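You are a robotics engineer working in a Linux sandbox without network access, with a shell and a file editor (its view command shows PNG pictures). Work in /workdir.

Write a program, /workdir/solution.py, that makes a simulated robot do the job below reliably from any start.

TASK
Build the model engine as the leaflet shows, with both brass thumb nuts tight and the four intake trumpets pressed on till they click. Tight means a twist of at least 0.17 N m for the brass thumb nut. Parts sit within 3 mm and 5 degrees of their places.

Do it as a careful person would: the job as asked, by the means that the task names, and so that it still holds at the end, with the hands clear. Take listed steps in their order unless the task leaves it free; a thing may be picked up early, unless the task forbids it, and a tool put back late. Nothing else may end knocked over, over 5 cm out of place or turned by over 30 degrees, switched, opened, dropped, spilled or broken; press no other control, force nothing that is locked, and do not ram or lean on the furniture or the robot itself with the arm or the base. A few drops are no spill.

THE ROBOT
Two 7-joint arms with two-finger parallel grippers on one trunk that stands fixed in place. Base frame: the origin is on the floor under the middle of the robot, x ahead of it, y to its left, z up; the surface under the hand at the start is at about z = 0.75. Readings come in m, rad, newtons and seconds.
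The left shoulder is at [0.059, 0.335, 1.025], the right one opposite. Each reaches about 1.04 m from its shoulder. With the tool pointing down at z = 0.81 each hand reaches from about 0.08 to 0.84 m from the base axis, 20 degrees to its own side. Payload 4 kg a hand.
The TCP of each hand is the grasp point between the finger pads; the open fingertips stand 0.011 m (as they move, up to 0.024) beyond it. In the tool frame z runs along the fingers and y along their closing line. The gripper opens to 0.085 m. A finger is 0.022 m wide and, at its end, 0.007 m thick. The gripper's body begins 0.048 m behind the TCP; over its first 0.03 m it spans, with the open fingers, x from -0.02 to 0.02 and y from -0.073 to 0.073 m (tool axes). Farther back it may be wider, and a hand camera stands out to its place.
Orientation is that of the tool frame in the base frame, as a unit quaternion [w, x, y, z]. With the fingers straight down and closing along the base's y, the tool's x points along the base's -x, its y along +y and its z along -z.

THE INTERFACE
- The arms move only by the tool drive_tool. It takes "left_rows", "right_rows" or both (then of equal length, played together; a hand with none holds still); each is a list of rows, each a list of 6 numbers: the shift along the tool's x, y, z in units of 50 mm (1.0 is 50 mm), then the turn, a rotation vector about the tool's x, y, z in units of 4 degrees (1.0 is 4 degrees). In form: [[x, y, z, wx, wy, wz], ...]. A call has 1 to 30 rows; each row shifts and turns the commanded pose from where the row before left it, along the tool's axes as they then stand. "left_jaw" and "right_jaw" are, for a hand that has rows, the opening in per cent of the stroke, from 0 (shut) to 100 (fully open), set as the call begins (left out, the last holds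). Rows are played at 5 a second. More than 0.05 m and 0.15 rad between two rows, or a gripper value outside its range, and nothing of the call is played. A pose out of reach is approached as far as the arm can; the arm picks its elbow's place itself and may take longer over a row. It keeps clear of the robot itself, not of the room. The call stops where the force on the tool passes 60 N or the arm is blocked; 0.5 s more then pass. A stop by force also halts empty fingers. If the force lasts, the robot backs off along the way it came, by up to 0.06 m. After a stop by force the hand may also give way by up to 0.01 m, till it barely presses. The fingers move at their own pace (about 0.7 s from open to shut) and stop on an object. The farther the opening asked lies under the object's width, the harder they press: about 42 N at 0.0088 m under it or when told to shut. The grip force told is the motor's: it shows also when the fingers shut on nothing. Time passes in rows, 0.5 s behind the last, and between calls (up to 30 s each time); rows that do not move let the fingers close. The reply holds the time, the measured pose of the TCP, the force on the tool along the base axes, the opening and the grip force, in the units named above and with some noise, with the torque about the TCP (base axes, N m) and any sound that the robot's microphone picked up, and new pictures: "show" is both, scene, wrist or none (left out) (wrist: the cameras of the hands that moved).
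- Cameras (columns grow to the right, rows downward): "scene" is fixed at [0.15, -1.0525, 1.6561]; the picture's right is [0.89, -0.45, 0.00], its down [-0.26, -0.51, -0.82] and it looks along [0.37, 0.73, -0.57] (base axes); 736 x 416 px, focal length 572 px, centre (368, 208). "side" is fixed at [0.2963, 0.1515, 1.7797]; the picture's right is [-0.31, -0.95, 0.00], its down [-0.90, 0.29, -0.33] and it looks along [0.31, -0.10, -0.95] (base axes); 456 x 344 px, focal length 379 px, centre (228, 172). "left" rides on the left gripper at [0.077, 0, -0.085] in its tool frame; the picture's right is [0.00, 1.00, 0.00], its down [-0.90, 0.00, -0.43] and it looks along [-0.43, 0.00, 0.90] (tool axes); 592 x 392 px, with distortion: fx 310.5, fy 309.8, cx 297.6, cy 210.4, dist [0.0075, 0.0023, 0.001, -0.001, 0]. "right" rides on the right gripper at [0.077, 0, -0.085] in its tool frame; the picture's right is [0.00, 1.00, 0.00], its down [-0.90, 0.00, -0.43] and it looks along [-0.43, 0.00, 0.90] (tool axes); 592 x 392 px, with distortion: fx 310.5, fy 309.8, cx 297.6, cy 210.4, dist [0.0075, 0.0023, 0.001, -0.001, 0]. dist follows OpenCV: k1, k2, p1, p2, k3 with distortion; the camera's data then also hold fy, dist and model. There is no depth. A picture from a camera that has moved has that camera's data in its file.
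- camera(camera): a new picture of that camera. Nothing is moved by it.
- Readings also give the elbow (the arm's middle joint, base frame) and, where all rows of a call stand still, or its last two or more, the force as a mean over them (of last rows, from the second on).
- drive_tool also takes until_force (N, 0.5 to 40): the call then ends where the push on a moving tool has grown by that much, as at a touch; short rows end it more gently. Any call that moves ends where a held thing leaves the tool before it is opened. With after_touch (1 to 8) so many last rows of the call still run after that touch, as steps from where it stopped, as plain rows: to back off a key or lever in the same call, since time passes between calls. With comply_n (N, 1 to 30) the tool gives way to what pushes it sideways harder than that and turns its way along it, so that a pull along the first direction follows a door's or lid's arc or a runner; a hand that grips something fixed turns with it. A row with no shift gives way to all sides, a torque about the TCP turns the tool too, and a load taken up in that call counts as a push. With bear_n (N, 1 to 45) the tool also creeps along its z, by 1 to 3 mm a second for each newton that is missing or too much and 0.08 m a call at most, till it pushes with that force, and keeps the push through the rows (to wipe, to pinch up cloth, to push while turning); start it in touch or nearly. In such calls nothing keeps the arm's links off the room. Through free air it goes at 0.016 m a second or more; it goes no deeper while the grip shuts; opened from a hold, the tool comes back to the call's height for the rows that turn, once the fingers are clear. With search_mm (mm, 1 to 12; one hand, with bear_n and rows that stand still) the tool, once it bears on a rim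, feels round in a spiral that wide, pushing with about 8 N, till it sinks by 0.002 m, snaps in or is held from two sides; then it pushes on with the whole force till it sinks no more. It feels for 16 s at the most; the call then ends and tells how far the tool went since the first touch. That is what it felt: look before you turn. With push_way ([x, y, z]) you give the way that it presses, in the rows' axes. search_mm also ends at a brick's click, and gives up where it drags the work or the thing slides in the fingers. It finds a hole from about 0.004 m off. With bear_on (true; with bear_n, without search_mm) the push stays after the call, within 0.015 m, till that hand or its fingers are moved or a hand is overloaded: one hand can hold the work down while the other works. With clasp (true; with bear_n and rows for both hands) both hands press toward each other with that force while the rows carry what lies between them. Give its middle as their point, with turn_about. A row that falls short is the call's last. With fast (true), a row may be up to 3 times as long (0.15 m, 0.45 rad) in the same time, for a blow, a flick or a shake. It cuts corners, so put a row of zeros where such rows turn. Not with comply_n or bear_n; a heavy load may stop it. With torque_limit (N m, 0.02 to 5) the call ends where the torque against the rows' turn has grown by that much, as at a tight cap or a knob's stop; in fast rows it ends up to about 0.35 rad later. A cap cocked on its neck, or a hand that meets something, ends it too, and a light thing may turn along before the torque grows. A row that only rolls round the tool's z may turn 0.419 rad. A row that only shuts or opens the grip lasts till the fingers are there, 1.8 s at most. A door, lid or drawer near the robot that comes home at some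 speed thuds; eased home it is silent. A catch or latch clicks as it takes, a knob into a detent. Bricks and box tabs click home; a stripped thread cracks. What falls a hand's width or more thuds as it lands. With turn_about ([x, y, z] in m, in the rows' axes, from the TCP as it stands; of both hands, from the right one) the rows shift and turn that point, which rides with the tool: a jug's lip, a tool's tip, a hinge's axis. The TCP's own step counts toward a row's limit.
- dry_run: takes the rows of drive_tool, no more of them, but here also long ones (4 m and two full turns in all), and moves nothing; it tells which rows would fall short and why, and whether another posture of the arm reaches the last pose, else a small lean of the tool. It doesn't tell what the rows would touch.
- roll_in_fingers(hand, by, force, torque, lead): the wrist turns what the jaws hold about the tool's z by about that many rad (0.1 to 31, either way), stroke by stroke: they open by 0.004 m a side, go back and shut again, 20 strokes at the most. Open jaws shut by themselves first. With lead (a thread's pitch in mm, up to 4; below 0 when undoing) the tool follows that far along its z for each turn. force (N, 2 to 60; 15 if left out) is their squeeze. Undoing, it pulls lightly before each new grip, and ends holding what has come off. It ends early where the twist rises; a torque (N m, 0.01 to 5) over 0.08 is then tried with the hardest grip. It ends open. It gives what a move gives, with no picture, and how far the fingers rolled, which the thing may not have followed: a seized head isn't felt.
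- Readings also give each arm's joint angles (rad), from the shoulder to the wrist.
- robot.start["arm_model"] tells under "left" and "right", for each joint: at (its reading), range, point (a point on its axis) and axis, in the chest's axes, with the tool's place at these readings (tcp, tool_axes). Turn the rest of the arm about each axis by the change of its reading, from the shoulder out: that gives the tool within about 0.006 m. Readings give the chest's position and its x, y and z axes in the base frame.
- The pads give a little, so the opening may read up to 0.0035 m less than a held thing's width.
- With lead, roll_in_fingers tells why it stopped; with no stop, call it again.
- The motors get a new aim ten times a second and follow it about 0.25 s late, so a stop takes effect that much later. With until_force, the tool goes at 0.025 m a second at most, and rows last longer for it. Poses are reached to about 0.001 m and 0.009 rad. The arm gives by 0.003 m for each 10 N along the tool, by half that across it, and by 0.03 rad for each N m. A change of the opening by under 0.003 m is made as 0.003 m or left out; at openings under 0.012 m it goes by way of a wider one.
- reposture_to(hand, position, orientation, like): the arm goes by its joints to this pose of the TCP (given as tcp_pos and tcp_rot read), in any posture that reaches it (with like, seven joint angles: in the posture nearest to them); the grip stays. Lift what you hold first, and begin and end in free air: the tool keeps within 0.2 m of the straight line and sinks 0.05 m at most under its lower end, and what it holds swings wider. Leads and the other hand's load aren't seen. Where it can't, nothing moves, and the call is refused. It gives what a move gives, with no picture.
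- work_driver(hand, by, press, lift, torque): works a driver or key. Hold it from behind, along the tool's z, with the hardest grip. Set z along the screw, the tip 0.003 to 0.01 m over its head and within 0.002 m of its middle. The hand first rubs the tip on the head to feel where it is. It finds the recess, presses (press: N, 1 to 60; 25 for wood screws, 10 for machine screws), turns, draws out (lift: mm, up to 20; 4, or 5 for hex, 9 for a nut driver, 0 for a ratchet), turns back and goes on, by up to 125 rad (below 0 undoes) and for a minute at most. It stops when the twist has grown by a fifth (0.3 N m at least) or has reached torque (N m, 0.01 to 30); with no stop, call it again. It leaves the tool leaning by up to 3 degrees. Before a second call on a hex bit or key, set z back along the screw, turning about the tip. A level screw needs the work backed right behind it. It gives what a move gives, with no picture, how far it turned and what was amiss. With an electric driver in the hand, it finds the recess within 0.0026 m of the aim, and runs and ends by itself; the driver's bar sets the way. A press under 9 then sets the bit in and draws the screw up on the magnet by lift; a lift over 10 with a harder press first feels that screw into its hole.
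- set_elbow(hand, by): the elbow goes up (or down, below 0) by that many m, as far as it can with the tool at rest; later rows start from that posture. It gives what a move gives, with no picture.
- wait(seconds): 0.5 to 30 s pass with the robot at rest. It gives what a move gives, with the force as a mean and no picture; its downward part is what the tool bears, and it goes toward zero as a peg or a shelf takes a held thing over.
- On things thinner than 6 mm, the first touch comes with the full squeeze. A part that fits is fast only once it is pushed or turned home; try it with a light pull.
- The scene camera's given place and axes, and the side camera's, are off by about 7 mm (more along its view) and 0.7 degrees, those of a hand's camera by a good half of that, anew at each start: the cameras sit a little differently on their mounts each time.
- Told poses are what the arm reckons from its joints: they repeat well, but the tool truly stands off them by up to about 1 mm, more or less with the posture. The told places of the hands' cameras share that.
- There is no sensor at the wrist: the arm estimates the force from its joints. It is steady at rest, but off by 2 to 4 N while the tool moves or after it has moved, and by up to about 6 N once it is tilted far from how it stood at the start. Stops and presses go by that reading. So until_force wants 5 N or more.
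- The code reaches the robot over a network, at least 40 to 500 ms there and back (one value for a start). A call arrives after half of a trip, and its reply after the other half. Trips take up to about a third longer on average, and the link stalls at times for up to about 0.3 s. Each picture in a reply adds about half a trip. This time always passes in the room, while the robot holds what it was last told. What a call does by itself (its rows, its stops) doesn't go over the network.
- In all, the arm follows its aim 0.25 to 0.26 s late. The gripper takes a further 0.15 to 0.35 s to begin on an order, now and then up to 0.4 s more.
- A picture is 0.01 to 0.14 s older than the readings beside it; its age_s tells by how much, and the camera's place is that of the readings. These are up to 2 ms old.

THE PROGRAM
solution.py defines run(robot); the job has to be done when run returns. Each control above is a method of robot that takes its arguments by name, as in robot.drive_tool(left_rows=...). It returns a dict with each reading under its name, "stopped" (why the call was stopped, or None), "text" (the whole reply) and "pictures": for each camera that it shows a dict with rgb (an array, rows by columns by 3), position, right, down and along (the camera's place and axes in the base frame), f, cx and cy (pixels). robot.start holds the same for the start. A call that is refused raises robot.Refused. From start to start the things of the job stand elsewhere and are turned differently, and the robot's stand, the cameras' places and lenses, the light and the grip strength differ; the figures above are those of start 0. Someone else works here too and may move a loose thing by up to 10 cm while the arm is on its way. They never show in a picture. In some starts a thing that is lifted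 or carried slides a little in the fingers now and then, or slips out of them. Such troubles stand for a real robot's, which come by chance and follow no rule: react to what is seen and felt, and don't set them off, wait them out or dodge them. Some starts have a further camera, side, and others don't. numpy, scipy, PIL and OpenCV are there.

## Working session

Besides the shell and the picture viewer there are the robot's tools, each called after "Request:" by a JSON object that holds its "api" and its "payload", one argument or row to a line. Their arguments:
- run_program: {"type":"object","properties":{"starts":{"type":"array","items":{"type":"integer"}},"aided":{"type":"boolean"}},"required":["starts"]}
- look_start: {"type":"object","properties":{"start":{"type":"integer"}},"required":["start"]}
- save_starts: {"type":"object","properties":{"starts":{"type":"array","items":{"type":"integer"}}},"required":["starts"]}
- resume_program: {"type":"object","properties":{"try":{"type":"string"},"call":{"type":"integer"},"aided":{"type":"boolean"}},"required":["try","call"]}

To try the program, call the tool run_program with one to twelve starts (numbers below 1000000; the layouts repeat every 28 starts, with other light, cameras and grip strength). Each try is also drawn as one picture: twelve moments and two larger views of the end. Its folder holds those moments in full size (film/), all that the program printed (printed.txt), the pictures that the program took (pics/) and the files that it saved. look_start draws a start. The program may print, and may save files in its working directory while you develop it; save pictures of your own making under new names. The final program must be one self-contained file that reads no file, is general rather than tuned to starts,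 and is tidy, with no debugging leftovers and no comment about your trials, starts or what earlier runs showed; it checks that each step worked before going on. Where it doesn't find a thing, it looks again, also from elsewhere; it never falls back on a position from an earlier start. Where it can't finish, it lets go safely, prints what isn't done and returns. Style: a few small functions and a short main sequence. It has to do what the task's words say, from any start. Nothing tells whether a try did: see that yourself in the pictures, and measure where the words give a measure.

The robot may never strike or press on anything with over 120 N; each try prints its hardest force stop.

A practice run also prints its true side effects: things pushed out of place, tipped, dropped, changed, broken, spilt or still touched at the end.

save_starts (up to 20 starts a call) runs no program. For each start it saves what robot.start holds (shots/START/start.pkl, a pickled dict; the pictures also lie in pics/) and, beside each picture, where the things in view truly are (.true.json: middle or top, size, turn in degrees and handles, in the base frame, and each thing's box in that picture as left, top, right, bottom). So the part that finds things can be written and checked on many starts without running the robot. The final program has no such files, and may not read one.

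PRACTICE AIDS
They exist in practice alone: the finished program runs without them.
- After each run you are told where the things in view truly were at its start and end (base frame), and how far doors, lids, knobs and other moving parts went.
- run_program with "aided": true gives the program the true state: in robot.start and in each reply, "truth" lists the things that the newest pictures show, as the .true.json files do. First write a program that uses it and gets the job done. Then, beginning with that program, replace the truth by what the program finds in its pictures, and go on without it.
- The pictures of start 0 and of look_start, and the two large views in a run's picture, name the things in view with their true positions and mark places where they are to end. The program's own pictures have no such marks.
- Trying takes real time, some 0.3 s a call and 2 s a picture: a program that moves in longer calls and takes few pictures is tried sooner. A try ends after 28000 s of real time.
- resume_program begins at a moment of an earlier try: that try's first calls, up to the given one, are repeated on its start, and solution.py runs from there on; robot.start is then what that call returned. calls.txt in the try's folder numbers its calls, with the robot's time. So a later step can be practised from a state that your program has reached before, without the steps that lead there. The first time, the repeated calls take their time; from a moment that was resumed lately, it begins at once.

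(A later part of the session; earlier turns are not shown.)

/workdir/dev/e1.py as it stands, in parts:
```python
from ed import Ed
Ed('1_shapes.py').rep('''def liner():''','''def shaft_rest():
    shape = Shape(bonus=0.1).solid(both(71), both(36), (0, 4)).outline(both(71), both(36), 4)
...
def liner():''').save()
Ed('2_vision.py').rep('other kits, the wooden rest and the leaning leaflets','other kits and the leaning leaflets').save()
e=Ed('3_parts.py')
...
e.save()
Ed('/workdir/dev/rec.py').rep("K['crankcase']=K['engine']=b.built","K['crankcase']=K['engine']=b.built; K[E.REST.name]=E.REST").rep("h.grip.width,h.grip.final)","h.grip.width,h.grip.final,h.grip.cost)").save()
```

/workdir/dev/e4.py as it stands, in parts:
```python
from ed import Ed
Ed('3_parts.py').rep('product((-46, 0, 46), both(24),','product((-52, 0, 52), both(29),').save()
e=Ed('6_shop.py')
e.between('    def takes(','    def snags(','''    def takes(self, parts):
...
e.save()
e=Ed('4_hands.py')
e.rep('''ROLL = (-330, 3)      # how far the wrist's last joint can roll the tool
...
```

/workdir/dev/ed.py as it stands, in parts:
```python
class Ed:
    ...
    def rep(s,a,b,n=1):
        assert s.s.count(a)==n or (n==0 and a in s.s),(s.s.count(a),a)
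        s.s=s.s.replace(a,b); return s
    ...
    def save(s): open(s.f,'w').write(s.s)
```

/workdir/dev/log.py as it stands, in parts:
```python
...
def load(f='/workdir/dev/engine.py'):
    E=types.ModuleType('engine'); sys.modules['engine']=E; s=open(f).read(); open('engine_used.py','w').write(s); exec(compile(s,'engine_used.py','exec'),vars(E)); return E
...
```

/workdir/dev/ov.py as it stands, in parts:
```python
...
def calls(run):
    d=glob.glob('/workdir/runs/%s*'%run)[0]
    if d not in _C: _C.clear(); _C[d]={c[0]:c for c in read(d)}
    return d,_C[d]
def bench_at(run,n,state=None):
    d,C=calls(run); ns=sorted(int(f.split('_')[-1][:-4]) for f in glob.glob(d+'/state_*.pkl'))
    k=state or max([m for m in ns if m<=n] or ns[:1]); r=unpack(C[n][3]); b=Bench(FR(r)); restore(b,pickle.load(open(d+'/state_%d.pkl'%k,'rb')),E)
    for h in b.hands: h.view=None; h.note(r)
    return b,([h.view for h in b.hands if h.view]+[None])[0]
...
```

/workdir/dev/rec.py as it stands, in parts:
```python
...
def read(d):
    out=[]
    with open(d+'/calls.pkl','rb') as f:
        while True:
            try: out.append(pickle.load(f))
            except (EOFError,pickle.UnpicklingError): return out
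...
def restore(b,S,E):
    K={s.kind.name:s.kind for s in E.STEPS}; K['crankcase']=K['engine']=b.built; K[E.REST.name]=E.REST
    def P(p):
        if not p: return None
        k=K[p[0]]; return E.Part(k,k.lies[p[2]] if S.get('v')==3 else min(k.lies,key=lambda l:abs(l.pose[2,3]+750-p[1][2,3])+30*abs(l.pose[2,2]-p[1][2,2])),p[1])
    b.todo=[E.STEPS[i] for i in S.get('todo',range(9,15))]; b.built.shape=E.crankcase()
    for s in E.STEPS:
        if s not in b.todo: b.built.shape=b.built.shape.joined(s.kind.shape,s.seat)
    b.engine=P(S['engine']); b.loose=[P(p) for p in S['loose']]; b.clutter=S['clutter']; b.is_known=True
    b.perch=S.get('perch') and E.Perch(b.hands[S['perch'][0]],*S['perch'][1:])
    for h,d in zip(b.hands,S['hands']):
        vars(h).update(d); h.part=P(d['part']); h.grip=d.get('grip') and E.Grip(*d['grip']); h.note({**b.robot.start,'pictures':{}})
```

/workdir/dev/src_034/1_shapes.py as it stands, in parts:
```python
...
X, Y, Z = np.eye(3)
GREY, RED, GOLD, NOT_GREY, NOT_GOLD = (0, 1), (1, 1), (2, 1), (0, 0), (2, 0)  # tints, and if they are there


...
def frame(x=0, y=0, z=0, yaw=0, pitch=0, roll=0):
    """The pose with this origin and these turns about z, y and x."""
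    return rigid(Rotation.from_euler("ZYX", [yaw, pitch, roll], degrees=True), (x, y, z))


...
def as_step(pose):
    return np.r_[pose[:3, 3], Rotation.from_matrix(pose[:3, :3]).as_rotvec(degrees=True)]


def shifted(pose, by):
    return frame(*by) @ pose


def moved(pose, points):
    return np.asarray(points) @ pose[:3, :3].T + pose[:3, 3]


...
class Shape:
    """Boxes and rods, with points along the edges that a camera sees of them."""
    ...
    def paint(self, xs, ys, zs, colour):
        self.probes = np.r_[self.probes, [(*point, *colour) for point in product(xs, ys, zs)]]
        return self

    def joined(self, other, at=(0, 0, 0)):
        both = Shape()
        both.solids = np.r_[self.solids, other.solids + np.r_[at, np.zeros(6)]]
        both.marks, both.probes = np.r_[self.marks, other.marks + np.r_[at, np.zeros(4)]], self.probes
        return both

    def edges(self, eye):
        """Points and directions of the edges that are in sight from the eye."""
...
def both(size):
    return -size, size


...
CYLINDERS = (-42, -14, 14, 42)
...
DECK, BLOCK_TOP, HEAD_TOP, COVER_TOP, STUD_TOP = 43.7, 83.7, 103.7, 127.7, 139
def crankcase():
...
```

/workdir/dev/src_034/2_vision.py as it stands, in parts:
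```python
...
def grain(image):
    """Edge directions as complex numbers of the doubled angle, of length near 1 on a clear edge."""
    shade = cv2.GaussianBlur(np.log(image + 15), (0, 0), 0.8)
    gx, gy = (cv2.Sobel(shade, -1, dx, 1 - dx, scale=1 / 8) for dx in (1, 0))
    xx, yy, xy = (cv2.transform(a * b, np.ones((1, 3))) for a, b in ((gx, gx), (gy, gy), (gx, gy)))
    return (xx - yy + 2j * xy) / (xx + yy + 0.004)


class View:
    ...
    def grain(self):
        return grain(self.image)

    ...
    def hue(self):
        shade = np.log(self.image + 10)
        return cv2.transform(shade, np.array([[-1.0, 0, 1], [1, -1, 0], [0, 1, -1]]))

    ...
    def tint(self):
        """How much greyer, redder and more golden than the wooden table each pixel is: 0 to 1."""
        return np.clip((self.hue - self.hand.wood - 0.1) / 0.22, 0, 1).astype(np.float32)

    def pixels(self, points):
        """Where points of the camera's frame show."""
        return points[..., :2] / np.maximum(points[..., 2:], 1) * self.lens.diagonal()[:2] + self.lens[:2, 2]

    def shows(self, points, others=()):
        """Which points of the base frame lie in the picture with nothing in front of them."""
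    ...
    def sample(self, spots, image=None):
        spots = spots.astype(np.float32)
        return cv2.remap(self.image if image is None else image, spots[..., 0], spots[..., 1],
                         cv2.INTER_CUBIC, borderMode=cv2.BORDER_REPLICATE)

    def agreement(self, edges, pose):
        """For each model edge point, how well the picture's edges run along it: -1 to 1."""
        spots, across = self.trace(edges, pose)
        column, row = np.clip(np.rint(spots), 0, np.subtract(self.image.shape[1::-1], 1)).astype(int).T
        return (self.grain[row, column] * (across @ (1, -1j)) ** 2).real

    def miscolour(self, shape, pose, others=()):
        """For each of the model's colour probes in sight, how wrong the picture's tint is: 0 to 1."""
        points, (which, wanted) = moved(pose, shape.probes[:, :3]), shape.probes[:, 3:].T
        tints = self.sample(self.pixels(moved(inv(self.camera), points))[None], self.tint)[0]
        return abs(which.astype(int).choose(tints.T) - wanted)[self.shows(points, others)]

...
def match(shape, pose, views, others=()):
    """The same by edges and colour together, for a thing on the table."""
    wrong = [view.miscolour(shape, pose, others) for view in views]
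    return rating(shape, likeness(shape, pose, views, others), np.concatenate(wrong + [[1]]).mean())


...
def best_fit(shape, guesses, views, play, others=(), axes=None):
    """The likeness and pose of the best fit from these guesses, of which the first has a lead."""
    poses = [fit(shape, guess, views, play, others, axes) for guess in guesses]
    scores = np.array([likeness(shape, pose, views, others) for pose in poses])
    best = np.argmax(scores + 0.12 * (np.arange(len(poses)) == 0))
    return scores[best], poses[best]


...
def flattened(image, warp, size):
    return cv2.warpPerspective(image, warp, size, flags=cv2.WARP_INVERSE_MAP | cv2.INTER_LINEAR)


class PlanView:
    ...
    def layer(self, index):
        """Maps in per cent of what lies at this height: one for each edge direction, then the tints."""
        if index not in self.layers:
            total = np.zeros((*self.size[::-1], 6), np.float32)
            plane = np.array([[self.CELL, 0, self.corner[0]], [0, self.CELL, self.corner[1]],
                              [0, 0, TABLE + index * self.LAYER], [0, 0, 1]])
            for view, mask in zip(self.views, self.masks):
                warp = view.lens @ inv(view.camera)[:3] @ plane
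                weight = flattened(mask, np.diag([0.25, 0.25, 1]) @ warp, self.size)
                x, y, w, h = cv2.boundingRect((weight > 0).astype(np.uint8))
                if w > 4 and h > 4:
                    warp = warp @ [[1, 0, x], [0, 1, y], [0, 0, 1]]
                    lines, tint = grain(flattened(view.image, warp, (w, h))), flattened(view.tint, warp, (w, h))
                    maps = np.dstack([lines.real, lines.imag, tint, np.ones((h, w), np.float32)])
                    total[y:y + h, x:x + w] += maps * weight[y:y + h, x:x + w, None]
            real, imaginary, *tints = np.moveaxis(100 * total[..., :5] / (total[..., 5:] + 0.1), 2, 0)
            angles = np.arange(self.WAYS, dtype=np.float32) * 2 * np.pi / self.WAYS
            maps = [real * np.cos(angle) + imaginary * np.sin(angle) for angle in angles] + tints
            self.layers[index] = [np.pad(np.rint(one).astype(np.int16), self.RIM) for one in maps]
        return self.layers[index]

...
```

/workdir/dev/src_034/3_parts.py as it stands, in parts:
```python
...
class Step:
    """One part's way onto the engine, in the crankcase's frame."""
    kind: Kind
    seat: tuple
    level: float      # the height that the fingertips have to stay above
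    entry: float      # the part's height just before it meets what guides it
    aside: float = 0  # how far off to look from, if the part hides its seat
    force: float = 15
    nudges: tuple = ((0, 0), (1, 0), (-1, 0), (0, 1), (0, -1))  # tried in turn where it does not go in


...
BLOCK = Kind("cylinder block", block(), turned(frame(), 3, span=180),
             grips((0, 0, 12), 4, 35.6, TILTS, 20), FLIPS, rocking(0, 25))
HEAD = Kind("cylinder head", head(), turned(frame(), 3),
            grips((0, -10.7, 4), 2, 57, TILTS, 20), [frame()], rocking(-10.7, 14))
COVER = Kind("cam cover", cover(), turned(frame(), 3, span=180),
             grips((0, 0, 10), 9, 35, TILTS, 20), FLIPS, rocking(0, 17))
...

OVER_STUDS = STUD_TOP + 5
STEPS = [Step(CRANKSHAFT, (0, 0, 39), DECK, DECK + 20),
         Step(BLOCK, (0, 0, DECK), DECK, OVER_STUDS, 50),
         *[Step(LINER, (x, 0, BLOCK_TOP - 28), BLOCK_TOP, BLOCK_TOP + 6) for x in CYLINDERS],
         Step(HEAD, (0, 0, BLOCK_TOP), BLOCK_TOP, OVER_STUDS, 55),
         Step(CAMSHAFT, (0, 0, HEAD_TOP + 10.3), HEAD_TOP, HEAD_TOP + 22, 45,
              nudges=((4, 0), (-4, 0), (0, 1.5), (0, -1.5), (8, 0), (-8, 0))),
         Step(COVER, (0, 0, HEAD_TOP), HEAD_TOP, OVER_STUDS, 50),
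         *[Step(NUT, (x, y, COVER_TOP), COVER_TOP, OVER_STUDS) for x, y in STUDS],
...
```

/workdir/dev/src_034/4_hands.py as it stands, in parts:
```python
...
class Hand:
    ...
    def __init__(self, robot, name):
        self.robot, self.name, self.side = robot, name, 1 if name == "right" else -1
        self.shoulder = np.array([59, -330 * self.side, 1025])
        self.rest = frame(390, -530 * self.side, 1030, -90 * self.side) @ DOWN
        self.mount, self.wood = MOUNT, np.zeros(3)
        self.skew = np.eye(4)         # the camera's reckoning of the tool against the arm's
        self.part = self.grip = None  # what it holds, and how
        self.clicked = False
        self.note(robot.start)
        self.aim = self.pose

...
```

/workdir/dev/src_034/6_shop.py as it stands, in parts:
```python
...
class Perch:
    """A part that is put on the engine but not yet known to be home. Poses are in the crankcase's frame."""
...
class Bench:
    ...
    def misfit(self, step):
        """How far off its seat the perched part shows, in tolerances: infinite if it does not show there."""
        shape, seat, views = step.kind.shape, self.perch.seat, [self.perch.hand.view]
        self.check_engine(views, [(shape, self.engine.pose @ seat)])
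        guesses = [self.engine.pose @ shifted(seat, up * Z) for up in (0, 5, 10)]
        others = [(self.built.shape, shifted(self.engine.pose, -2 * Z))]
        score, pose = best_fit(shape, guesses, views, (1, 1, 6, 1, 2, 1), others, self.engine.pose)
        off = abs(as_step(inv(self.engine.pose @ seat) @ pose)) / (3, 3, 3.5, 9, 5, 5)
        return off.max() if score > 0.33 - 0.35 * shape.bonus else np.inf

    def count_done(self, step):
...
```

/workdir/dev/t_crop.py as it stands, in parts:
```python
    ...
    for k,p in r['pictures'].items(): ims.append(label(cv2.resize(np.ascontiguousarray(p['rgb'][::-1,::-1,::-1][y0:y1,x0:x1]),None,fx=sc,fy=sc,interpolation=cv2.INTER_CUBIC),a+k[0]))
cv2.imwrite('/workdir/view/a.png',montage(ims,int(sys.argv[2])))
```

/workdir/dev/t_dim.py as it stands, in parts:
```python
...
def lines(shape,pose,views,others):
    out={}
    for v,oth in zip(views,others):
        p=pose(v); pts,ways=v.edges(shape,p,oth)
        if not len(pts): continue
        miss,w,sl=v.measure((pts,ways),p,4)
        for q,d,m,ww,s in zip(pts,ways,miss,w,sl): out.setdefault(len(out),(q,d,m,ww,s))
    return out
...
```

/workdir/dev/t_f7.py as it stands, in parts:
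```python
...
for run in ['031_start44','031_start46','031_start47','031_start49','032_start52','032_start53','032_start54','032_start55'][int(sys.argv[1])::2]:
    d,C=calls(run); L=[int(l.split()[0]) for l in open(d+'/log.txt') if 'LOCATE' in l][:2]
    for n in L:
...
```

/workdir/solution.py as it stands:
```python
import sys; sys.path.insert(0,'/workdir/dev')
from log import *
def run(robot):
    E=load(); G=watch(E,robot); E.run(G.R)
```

View /workdir/runs/034_start108/film.png

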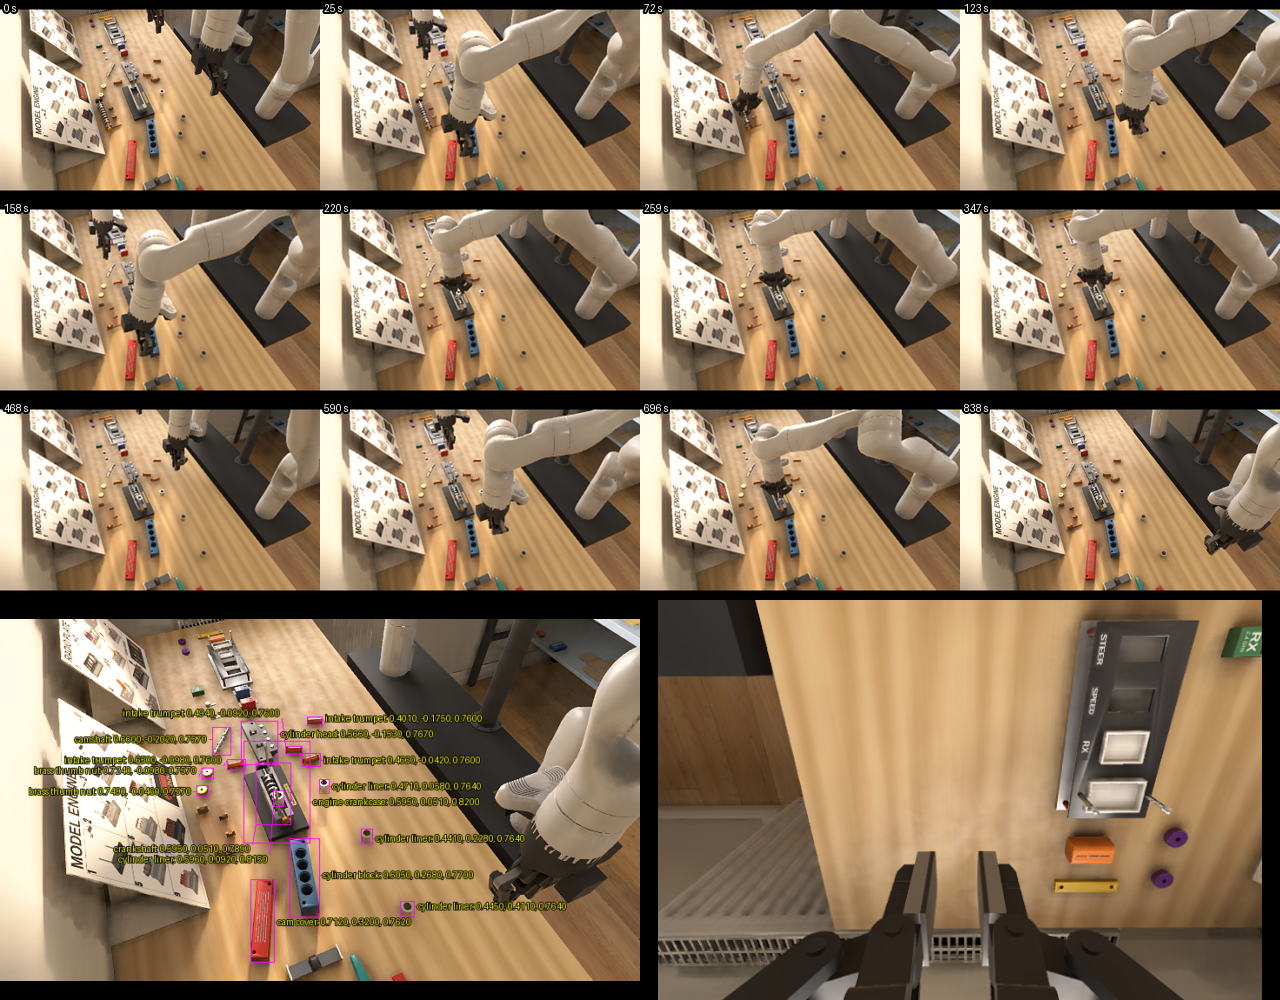

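```bash
cd /workdir/dev
cat > t_s1.py <<'EOF'
"""seat check statistics: positives (SEATED views) and negatives (next step's seat in the same view)"""
from ov import *
import re
def stats(b,step,seat,view):
    shape=step.kind.shape; views=[view]; eng=b.engine.pose
    guesses=[eng@shifted(seat,up*Z) for up in (0,5,10)]; others=[(b.built.shape,shifted(eng,-2*Z))]
    score,pose=best_fit(shape,guesses,views,(1,1,6,1,2,1),others,eng)
    off=(abs(as_step(inv(eng@seat)@pose))/(3,3,3.5,9,5,5)).max()
    pts,ways=view.edges(b.built.shape,eng); hid=~view.shows(moved(eng,pts),[(shape,pose)])
    h=view.agreement((pts[hid],ways[hid]),eng) if hid.any() else np.zeros(0)
    e=view.edges(shape,pose,others); a=view.agreement(e,pose) if len(e[0]) else np.zeros(0)
    return score,off,len(a),len(h),h.sum()/(len(h)+10)
out=[]
for d in sorted(glob.glob('/workdir/runs/03[0-9]_start*')+glob.glob('/workdir/runs/023_start*'))[int(sys.argv[1])::2]:
    run=d.split('/')[-1]
    if not os.path.exists(d+'/log.txt') or not glob.glob(d+'/state_*.pkl'): continue
    for l in open(d+'/log.txt'):
        m=re.match(r'\s*(\d+)\s+\d+\s+SEATED [\d.]+ ([a-z ]+) ',l)
        if not m: continue
        n=int(m[1]); ns=sorted(int(f.split('_')[-1][:-4]) for f in glob.glob(d+'/state_*.pkl'))
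        try: b,v=bench_at(run,n,min(k for k in ns if k>=n))
        except Exception as e: continue
        if v is None or b.perch: continue
        done=[s for s in STEPS if s not in b.todo]
        if not done or done[-1].kind.name!=m[2]: continue
        step=done[-1]; b.engine.pose=fit(b.built.shape,b.engine.pose,[v],(5,5,.7,.1,.1,2))
        if b.todo: out.append((run,n,'N',b.todo[0].kind.name,*stats(b,b.todo[0],frame(*b.todo[0].seat),v)))
        b.built.shape=crankcase()
        for s in done[:-1]: b.built.shape=b.built.shape.joined(s.kind.shape,s.seat)
        out.append((run,n,'P',step.kind.name,*stats(b,step,frame(*step.seat),v)))
pickle.dump(out,open('cache/s1_%s.pkl'%sys.argv[1],'wb'))
EOF
(python t_s1.py 0 > /tmp/a0.txt 2>&1 &); time python t_s1.py 1; sleep 20; cat /tmp/a0.txt
cat > t_s2.py <<'EOF'
import pickle,numpy as np
R=sum((pickle.load(open('cache/s1_%d.pkl'%i,'rb')) for i in (0,1)),[])
np.set_printoptions(precision=2,suppress=True,linewidth=200)
for k in dict.fromkeys(r[3] for r in R):
    for t in 'PN':
        A=np.array([r[4:] for r in R if r[3]==k and r[2]==t])
        if len(A): print('%-15s'%k,t,len(A),'score',np.percentile(A[:,0],(0,5,50,95,100)),'n',np.median(A[:,2]),'hid n',np.median(A[:,3]),np.percentile(A[:,4],(0,5,50,95,100)),'off<1: %d'%(A[:,1]<1).sum())
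EOF
python t_s2.py
```

```text
cylinder block  P 24 score [0.43 0.72 0.78 0.8  0.82] n 315.0 hid n 674.5 [0.11 0.13 0.19 0.23 0.64] off<1: 23
cylinder block  N 24 score [0.08 0.14 0.29 0.36 0.42] n 300.0 hid n 630.0 [0.59 0.6  0.63 0.67 0.67] off<1: 15
crankshaft      P 24 score [0.46 0.48 0.54 0.59 0.63] n 511.0 hid n 7.0 [-0.15 -0.09  0.05  0.16  0.18] off<1: 24
cylinder liner  P 92 score [0.69 0.72 0.8  0.86 0.87] n 82.0 hid n 0.0 [0. 0. 0. 0. 0.] off<1: 92
cylinder liner  N 93 score [0.   0.42 0.55 0.67 0.7 ] n 82.0 hid n 0.0 [0.   0.   0.   0.18 0.43] off<1: 85
cylinder head   P 23 score [0.51 0.52 0.58 0.63 0.65] n 477.0 hid n 746.0 [0.08 0.08 0.11 0.16 0.17] off<1: 23
cylinder head   N 23 score [0.09 0.12 0.25 0.38 0.39] n 367.0 hid n 611.0 [0.75 0.76 0.83 0.85 0.87] off<1: 7
camshaft        P 21 score [0.23 0.28 0.31 0.37 0.38] n 348.0 hid n 15.0 [-0.11 -0.09  0.03  0.11  0.21] off<1: 21
camshaft        N 23 score [-0.    0.    0.02  0.03  0.03] n 341.0 hid n 17.0 [-0.26 -0.19 -0.06  0.04  0.06] off<1: 23
cam cover       P 21 score [0.69 0.72 0.76 0.79 0.8 ] n 160.0 hid n 637.0 [0.18 0.18 0.24 0.29 0.3 ] off<1: 21
cam cover       N 21 score [0.47 0.5  0.6  0.71 0.71] n 118.0 hid n 524.0 [0.25 0.3  0.4  0.47 0.49] off<1: 0
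thumb nut       P 42 score [0.61 0.61 0.67 0.73 0.75] n 94.0 hid n 27.0 [-0.09 -0.03  0.06  0.22  0.42] off<1: 42
thumb nut       N 42 score [-0.11 -0.1  -0.05  0.11  0.17] n 95.0 hid n 23.0 [0.   0.   0.37 0.54 0.68] off<1: 37
intake trumpet  P 60 score [0.45 0.52 0.66 0.74 0.76] n 117.0 hid n 82.0 [-0.16 -0.09  0.03  0.26  0.31] off<1: 60
intake trumpet  N 81 score [-0.04 -0.02  0.14  0.24  0.41] n 97.0 hid n 61.0 [0.   0.22 0.5  0.61 0.67] off<1: 69
real	0m54.316s
user	0m47.678s
sys	0m1.085s
```

```bash
cd /workdir/dev; cat > t_s3.py <<'EOF'
from ov import *
R=sum((pickle.load(open('cache/s1_%d.pkl'%i,'rb')) for i in (0,1)),[])
L=[r for r in R if r[3]=='cylinder liner' and r[2]=='N']
runs=list(dict.fromkeys(r[0] for r in L)); tiles=[]
for run in runs[:24]:
    r=[r for r in L if r[0]==run]; r=r[min(2,len(r)-1)]
    d=calls(run)[0]; ns=sorted(int(f.split('_')[-1][:-4]) for f in glob.glob(d+'/state_*.pkl'))
    b,v=bench_at(run,r[1],min(k for k in ns if k>=r[1]))
    c=v.pixels(moved(inv(v.camera)@b.engine.pose,[(0,0,83.7)]))[0].astype(int)
    im=cv2.copyMakeBorder(v.image,100,100,100,100,cv2.BORDER_CONSTANT)[c[1]:c[1]+200,c[0]:c[0]+200]
    im=cv2.resize(np.clip(im,0,255).astype(np.uint8),(260,260)); cv2.putText(im,'%s %.2f'%(run[4:],r[4]),(2,14),0,.5,(255,255,0),1); tiles.append(im)
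tiles+= [tiles[0]*0]*(-len(tiles)%6)
cv2.imwrite('/workdir/view/a.png',np.vstack([np.hstack(tiles[i:i+6]) for i in range(0,len(tiles),6)])[...,::-1])
EOF
python t_s3.py
```

```text
(no output)
```

View /workdir/view/a.png

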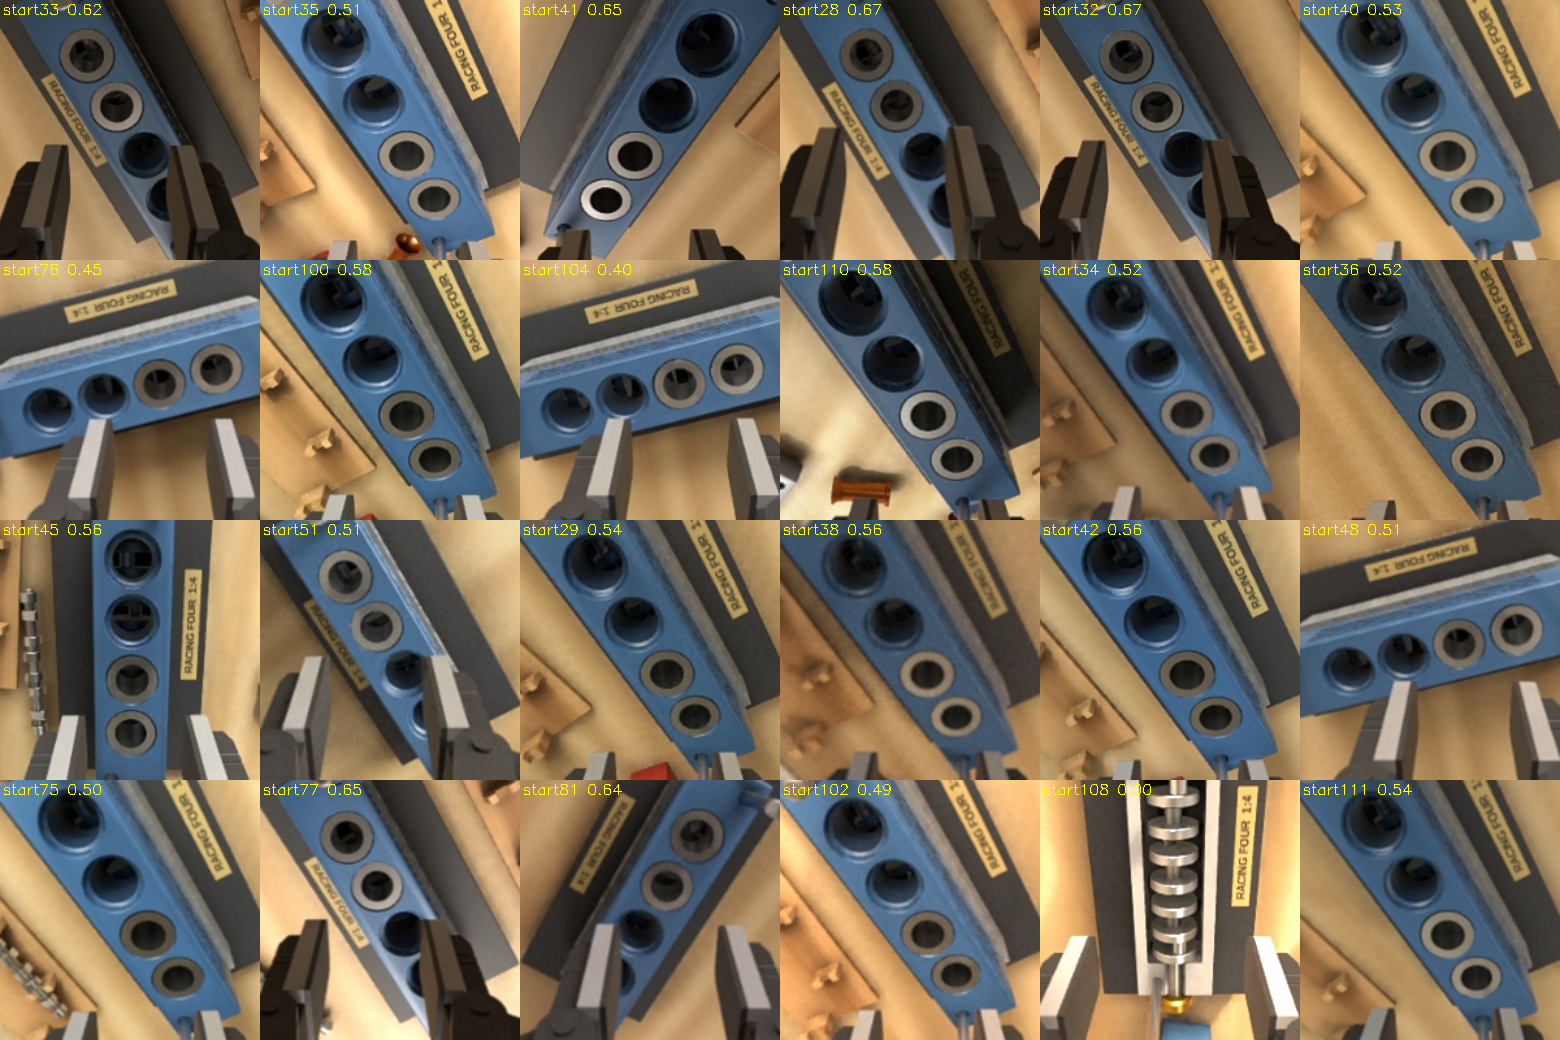

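```bash
cd /workdir/dev; python - <<'EOF'
s=open('t_s1.py').read()
s=s.replace("    return score,off,len(a),len(h),h.sum()/(len(h)+10)","""    P=np.array(list(product(*FACE.get(step.kind,([0],[0],[0])))),float); W=moved(pose,P); ok=view.shows(W)
    H=view.sample(view.pixels(moved(inv(view.camera),W))[None],view.hue.astype(np.float32))[0][ok]-view.hand.wood
    return score,off,H""")
s=s.replace("out=[]","""FACE={BLOCK:((-58,-28,0,28,58),both(13),[38]),LINER:(both(7),both(7),[28]),HEAD:((-58,-28,0,28,58),both(13),[0]),COVER:(range(-70,71,28),both(12),[18]),TRUMPET:([0],both(4),(4,15,27,38)),NUT:(both(6),both(6),[13])}
out=[]""").replace("s1_%s","s4_%s")
open('t_s4.py','w').write(s)
EOF
(python t_s4.py 0 > /tmp/a0.txt 2>&1 &); python t_s4.py 1; sleep 15; cat /tmp/a0.txt
cat > t_s5.py <<'EOF'
import pickle,numpy as np
R=sum((pickle.load(open('cache/s4_%d.pkl'%i,'rb')) for i in (0,1)),[])
R=[r for r in R if not(r[0].endswith('108') and r[1]>40)]
np.set_printoptions(precision=2,suppress=True,linewidth=200)
for k,ch in (('cylinder block',0),('cylinder liner',0),('cylinder head',0),('cam cover',1),('intake trumpet',2),('thumb nut',2)):
    for t in 'PN':
        A=[r[6][:,ch] for r in R if r[3]==k and r[2]==t and len(r[6])]
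        print('%-15s'%k,t,len(A),'median hue',np.percentile([np.median(a) for a in A],(0,5,50,95,100)),'all',np.percentile(np.concatenate(A),(1,5,25,50,75,95,99)),'min n',min(map(len,A)))
EOF
python t_s5.py
```

```text
cylinder block  P 23 median hue [0.62 0.73 1.04 1.12 1.12] all [0.28 0.56 0.93 1.04 1.1  1.13 1.15] min n 10
cylinder block  N 24 median hue [0.32 0.35 0.42 0.44 0.45] all [-0.11 -0.03  0.33  0.42  0.43  0.45  0.46] min n 10
cylinder liner  P 92 median hue [0.17 0.22 0.33 0.37 0.39] all [0.17 0.22 0.29 0.33 0.36 0.38 0.4 ] min n 4
cylinder liner  N 92 median hue [0.6  0.71 0.92 1.14 1.16] all [0.33 0.43 0.78 0.92 1.05 1.18 1.24] min n 3
cylinder head   P 23 median hue [0.32 0.35 0.41 0.43 0.45] all [0.31 0.33 0.39 0.41 0.43 0.44 0.45] min n 10
cylinder head   N 23 median hue [0.69 0.96 1.07 1.12 1.13] all [0.34 0.65 1.01 1.06 1.1  1.13 1.15] min n 6
cam cover       P 21 median hue [0.77 0.81 0.9  0.96 0.97] all [-0.16 -0.1   0.8   0.88  0.94  1.01  1.03] min n 12
cam cover       N 21 median hue [-0.17 -0.16 -0.14 -0.12 -0.1 ] all [-0.18 -0.17 -0.15 -0.14 -0.11 -0.03  0.01] min n 9
intake trumpet  P 60 median hue [-0.19 -0.16 -0.05  0.11  0.19] all [-0.4  -0.35 -0.22 -0.05  0.12  0.32  0.62] min n 8
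intake trumpet  N 80 median hue [-0.27 -0.26 -0.22  0.01  0.04] all [-0.29 -0.28 -0.25 -0.21 -0.11  0.17  0.8 ] min n 1
thumb nut       P 42 median hue [0.73 0.74 0.82 0.93 0.95] all [0.7  0.72 0.78 0.83 0.9  0.95 1.  ] min n 4
thumb nut       N 38 median hue [-0.19 -0.18 -0.    0.09  0.12] all [-0.28 -0.22 -0.14 -0.02  0.05  0.12  0.14] min n 1
```

```bash
cd /workdir; grep -B3 "slipped out" runs/02[2-9]*/log.txt runs/03*/log.txt | grep -v "^--" | grep "left the tool\|PRINT" | cut -c6-170; ls dev/*.py | tr '\n' ' '; cat runs/032_start52/solution.py 2>/dev/null | head -70
```

```text
022_start37/log.txt- 258  673 PRINT Trouble: the thumb nut does not come tight
022_start37/log.txt: 259  674 PRINT Trouble: the thumb nut slipped out of the fingers
023_start35/log.txt- 124  234    TEXT: stopped in row 5 (right hand): the held thing left the tool; the commanded pose is now the measured one | heard: thud
023_start35/log.txt: 124  234 PRINT Trouble: the cylinder head slipped out of the fingers
030_start29/log.txt- 129  247    TEXT: stopped in row 3 (left hand): the held thing left the tool; the commanded pose is now the measured one | 
030_start29/log.txt: 129  247 PRINT Trouble: the cylinder head slipped out of the fingers
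030_start32/log.txt- 140  267    TEXT: stopped in row 3 (right hand): the held thing left the tool; the commanded pose is now the measured one | 
030_start32/log.txt: 140  267 PRINT Trouble: the camshaft slipped out of the fingers
030_start32/log.txt- 230  643    TEXT: stopped in row 3 (right hand): the held thing left the tool; the commanded pose is now the measured one | 
030_start32/log.txt: 230  643 PRINT Trouble: the thumb nut slipped out of the fingers
030_start42/log.txt- 261  850    TEXT: stopped in row 4 (left hand): the held thing left the tool; the commanded pose is now the measured one | heard: thud
030_start42/log.txt: 261  850 PRINT Trouble: the intake trumpet slipped out of the fingers
030_start42/log.txt- 418 1132    TEXT: stopped in row 16 (right hand): the held thing left the tool; the commanded pose is now the measured one | 
030_start42/log.txt: 418 1132 PRINT Trouble: the intake trumpet slipped out of the fingers
030_start43/log.txt-  18   73    TEXT: stopped in row 20 (right hand): the held thing left the tool; the commanded pose is now the measured one | heard: thud
030_start43/log.txt:  18   73 PRINT Trouble: the crankshaft slipped out of the fingers
030_start48/log.txt- 185  431    TEXT: stopped in row 3 (right hand): the held thing left the tool; the commanded pose is now the measured one | 
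030_start48/log.txt: 185  431 PRINT Trouble: the camshaft slipped out of the fingers
030_start48/log.txt- 212  517    TEXT: stopped in row 3 (right hand): the held thing left the tool; the commanded pose is now the measured one | 
030_start48/log.txt: 212  517 PRINT Trouble: the camshaft slipped out of the fingers
033_start76/log.txt-  98  327    TEXT: stopped in row 3 (right hand): the held thing left the tool; the commanded pose is now the measured one | 
033_start76/log.txt:  98  327 PRINT Trouble: the camshaft slipped out of the fingers
033_start76/log.txt- 119  405    TEXT: stopped in row 3 (right hand): the held thing left the tool; the commanded pose is now the measured one | 
033_start76/log.txt: 119  405 PRINT Trouble: the camshaft slipped out of the fingers
033_start77/log.txt-  33   79    TEXT: stopped in row 3 (left hand): the held thing left the tool; the commanded pose is now the measured one | 
033_start77/log.txt:  33   79 PRINT Trouble: the cylinder block slipped out of the fingers
033_start77/log.txt- 375 1186    TEXT: stopped in row 11 (right hand): the held thing left the tool; the commanded pose is now the measured one | heard: thud
033_start77/log.txt: 375 1186 PRINT Trouble: the intake trumpet slipped out of the fingers
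034_start108/log.txt-  17   77    TEXT: stopped in row 11 (left hand): the held thing left the tool; the commanded pose is now the measured one | heard: thud
034_start108/log.txt:  17   77 PRINT Trouble: the crankshaft slipped out of the fingers
034_start108/log.txt-  35  141    TEXT: stopped in row 4 (left hand): the held thing left the tool; the commanded pose is now the measured one | 
034_start108/log.txt:  35  141 PRINT Trouble: the cylinder block slipped out of the fingers
034_start110/log.txt- 157  312    TEXT: stopped in row 3 (left hand): the held thing left the tool; the commanded pose is now the measured one | 
034_start110/log.txt: 157  312 PRINT Trouble: the cam cover slipped out of the fingers
dev/build.py dev/calls.py dev/e1.py dev/e2.py dev/e3.py dev/e4.py dev/ed.py dev/engine.py dev/ex.py dev/fit0.py dev/log.py dev/m_2.py dev/m_3.py dev/m_4.py dev/m_all.py dev/m_case.py dev/mont.py dev/ov.py dev/pic.py dev/rec.py dev/stub.py dev/sv.py dev/sv2.py dev/t1.py dev/t_c1.py dev/t_cal.py dev/t_cal2.py dev/t_cal3.py dev/t_cam.py dev/t_cam2.py dev/t_cam3.py dev/t_cam4.py dev/t_camloc.py dev/t_carry.py dev/t_chroma.py dev/t_clut.py dev/t_col.py dev/t_cov.py dev/t_crop.py dev/t_dim.py dev/t_edge.py dev/t_f0.py dev/t_f1.py dev/t_f2.py dev/t_f3.py dev/t_f4.py dev/t_f5.py dev/t_f6.py dev/t_f7.py dev/t_find.py dev/t_grip.py dev/t_hang.py dev/t_hem.py dev/t_j.py dev/t_j2.py dev/t_lay.py dev/t_leaf.py dev/t_lin.py dev/t_loc.py dev/t_mem.py dev/t_mock.py dev/t_off.py dev/t_pin.py dev/t_pin2.py dev/t_pin3.py dev/t_plan.py dev/t_plan2.py dev/t_plan3.py dev/t_plan4.py dev/t_plan5.py dev/t_rest0.py dev/t_rest1.py dev/t_rest2.py dev/t_rest3.py dev/t_rest4.py dev/t_s1.py dev/t_s2.py dev/t_s3.py dev/t_s4.py dev/t_s5.py dev/t_show.py dev/t_smoke.py dev/t_spot.py dev/t_v.py dev/t_x.py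 dev/tab.py dev/truthtab.py dev/tv.py dev/wedge.py dev/x_pin.py dev/xp.py import sys; sys.path.insert(0,'/workdir/dev')
from log import *
from numpy.linalg import inv,norm
def run(robot):
    E=load(); G=watch(E,robot); b=E.Bench(G.R); b.survey()
    def truth(*names):
        for t in G.R.truth:
            if any(k in t['name'] for k in names): G.say('   TRUE',t['name'],np.round(np.array(t['centre'])*1000),t['yaw'],t['tilt'])
    todo=b.parts(E.NUT)+b.parts(E.LINER)[:3]
    for i,part in enumerate(todo):
        try:
            for t in range(3):
                cost,part,hand,grip,turn=min((w for w in b.takes([part]) if w[3].final),key=lambda w:w[0]); b.other(hand).park()
                if E.take(b,E.Plan(cost,hand,grip,part,turn,None)): break
            places=list(E.clear_places(part.kind,part.kind.lies[0],b.cloud()))
            place=min(places,key=lambda p:abs(E.apart(p,part.pose)-150))
            way=(place-part.pose)[:3,3]*(1,1,0); u=way/norm(way); tool=E.shifted(hand.aim,way+(5+70*(i%2))*E.Z)
            hand.carry(E.shifted(tool,-50*u),b.engine.pose)
            hand.part=None
            hand.drive(hand.line(80*u+(0,0,0),28),grip.width+5); hand.rise(30,look=True)
            G.say('DROPPED',part.kind.name,place[:2,3].round()); truth(part.kind.name)
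            part.pose=place; b.loose.append(part)
        except (E.Trouble,ValueError) as e: G.say('TROUBLE',e); hand.part=None; hand.withdraw()
    b.survey(); parts=b.parts; full=b.todo
    for k in range(9):
        fallen=[p for p in parts(E.LINER) if p.lie.fallen]
        if not fallen: break
        b.todo=full[2:]; b.parts=lambda kind:[h.part for h in b.hands if h.part] or fallen
        try:
            if b.plans(b.parts(0))[0].lie: E.advance(b,b.todo[0]); truth('liner')
        except E.Trouble as e:
            G.say('TROUBLE',e); b.todo=full; b.parts=parts; b.survey()
    b.todo=full; b.parts=parts
    for h in b.hands: h.withdraw()
```

```bash
cd /workdir/dev; cat > /tmp/e2.py <<'EOF'
import sys; sys.path.insert(0,'/workdir/dev')
from ed import Ed
Ed('1_shapes.py').rep('''GREY, RED, GOLD, NOT_GREY, NOT_GOLD = (0, 1), (1, 1), (2, 1), (0, 0), (2, 0)  # tints, and if they are there
''','''GREY, RED, GOLD, BLUE = (0, 1), (1, 1), (2, 1), (3, 1)  # a tint, and that it is there
NOT_GREY, NOT_GOLD, NOT_BLUE = (0, 0), (2, 0), (3, 0)
''').save()
e=Ed('2_vision.py')
e.rep("np.array([[-1.0, 0, 1], [1, -1, 0], [0, 1, -1]]))","np.array([[-1, 0, 1], [1, -1, 0], [0, 1, -1], [-1, 0, 1]], float))")
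e.rep('''"""How much greyer, redder and more golden than the wooden table each pixel is: 0 to 1."""
        return np.clip((self.hue - self.hand.wood - 0.1) / 0.22, 0, 1).astype(np.float32)''',
'''"""How grey, red, golden and blue each pixel is beside the wooden table: 0 to 1."""
        return np.clip((self.hue - self.hand.wood - (0.1, 0.1, 0.1, 0.42)) / 0.22, 0, 1).astype(np.float32)''')
e.rep('''                    lines, tint = grain(flattened(view.image, warp, (w, h))), flattened(view.tint, warp, (w, h))
                    maps = np.dstack([lines.real, lines.imag, tint, np.ones((h, w), np.float32)])
''','''                    lines, tint = grain(flattened(view.image, warp, (w, h))), flattened(view.tint, warp, (w, h))
                    maps = np.dstack([lines.real, lines.imag, tint[..., :3], np.ones((h, w), np.float32)])
''').save()
e=Ed('3_parts.py')
e.rep('''    aside: float = 0  # how far off to look from, if the part hides its seat
''','''    aside: float = 0  # how far off to look from, if the part hides its seat
    face: Shape = Shape()  # colours that show it is there, where the engine has like edges without it
''')
e.rep('''OVER_STUDS = STUD_TOP + 5
''','''OVER_STUDS = STUD_TOP + 5
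MARGINS = (-58, -28, 0, 28, 58), both(13)  # places on block, head and cover that are clear of all holes
''')
e.rep("Step(BLOCK, (0, 0, DECK), DECK, OVER_STUDS, 50),","Step(BLOCK, (0, 0, DECK), DECK, OVER_STUDS, 50, Shape().paint(*MARGINS, [38], BLUE)),")
e.rep("BLOCK_TOP, BLOCK_TOP + 6) for x in CYLINDERS],","BLOCK_TOP, BLOCK_TOP + 6,\n                face=Shape().paint(both(7), both(7), [28], NOT_BLUE)) for x in CYLINDERS],")
e.rep("Step(HEAD, (0, 0, BLOCK_TOP), BLOCK_TOP, OVER_STUDS, 55),","Step(HEAD, (0, 0, BLOCK_TOP), BLOCK_TOP, OVER_STUDS, 55, Shape().paint(*MARGINS, [0], NOT_BLUE)),")
e.rep("Step(COVER, (0, 0, HEAD_TOP), HEAD_TOP, OVER_STUDS, 50),","Step(COVER, (0, 0, HEAD_TOP), HEAD_TOP, OVER_STUDS, 50, Shape().paint(*MARGINS, [20], RED)),")
e.save()
Ed('4_hands.py').rep("MOUNT, np.zeros(3)","MOUNT, np.zeros(4)").save()
e=Ed('6_shop.py')
e.rep('''        return off.max() if score > 0.33 - 0.35 * shape.bonus else np.inf
''','''        wrong = views[0].miscolour(step.face, pose) if len(step.face.probes) else [0]
        return off.max() if score > 0.33 - 0.35 * shape.bonus and sum(wrong) < len(wrong) / 2 else np.inf
''').save()
e=Ed('/workdir/dev/rec.py')
e.rep("vars(h).update(d);","vars(h).update(d); h.wood=h.wood[[0,1,2,0]];").save()
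EOF
python /tmp/e2.py; python build.py
python - <<'EOF'
s=open('/workdir/dev/t_s1.py').read()
a=s.index("    shape=step.kind.shape"); b=s.index("out=[]")
s=s[:a]+"""    b.perch=Perch(view.hand,seat,None,True); m=b.misfit(step); b.perch=None
    w=view.miscolour(step.face,b.engine.pose@seat) if len(step.face.probes) else [0]
    return m,np.mean(w) if len(w) else -1
"""+s[b:]
open('/workdir/dev/t_s6.py','w').write(s.replace('s1_%s','s6_%s'))
EOF
(python t_s6.py 0 > /tmp/a0.txt 2>&1 &); python t_s6.py 1; sleep 15; cat /tmp/a0.txt
cat > t_s7.py <<'EOF'
import pickle,numpy as np
R=sum((pickle.load(open('cache/s6_%d.pkl'%i,'rb')) for i in (0,1)),[])
R=[r for r in R if not(r[0].endswith('108') and r[1]>40)]
np.set_printoptions(precision=2,suppress=True,linewidth=200)
for k in dict.fromkeys(r[3] for r in R):
    for t in 'PN':
        A=np.array([r[4:] for r in R if r[3]==k and r[2]==t])
        print('%-15s'%k,t,len(A),'seated',(A[:,0]<=1).sum(),'finite',np.isfinite(A[:,0]).sum(),'wrong',np.percentile(A[:,1],(0,5,50,95,100)))
EOF
python t_s7.py; python pic.py 030_start43 3 18 27 28 34 48 | tail -2
```

```text
cylinder block  P 23 seated 23 finite 23 wrong [0.   0.   0.01 0.1  0.24]
cylinder block  N 24 seated 0 finite 0 wrong [0.85 0.88 0.97 1.   1.  ]
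crankshaft      P 24 seated 24 finite 24 wrong [0. 0. 0. 0. 0.]Traceback (most recent call last):
  File "/workdir/dev/t_s7.py", line 8, in <module>
    print('%-15s'%k,t,len(A),'seated',(A[:,0]<=1).sum(),'finite',np.isfinite(A[:,0]).sum(),'wrong',np.percentile(A[:,1],(0,5,50,95,100)))
                                       ~^^^^^
IndexError: too many indices for array: array is 1-dimensional, but 2 were indexed
```

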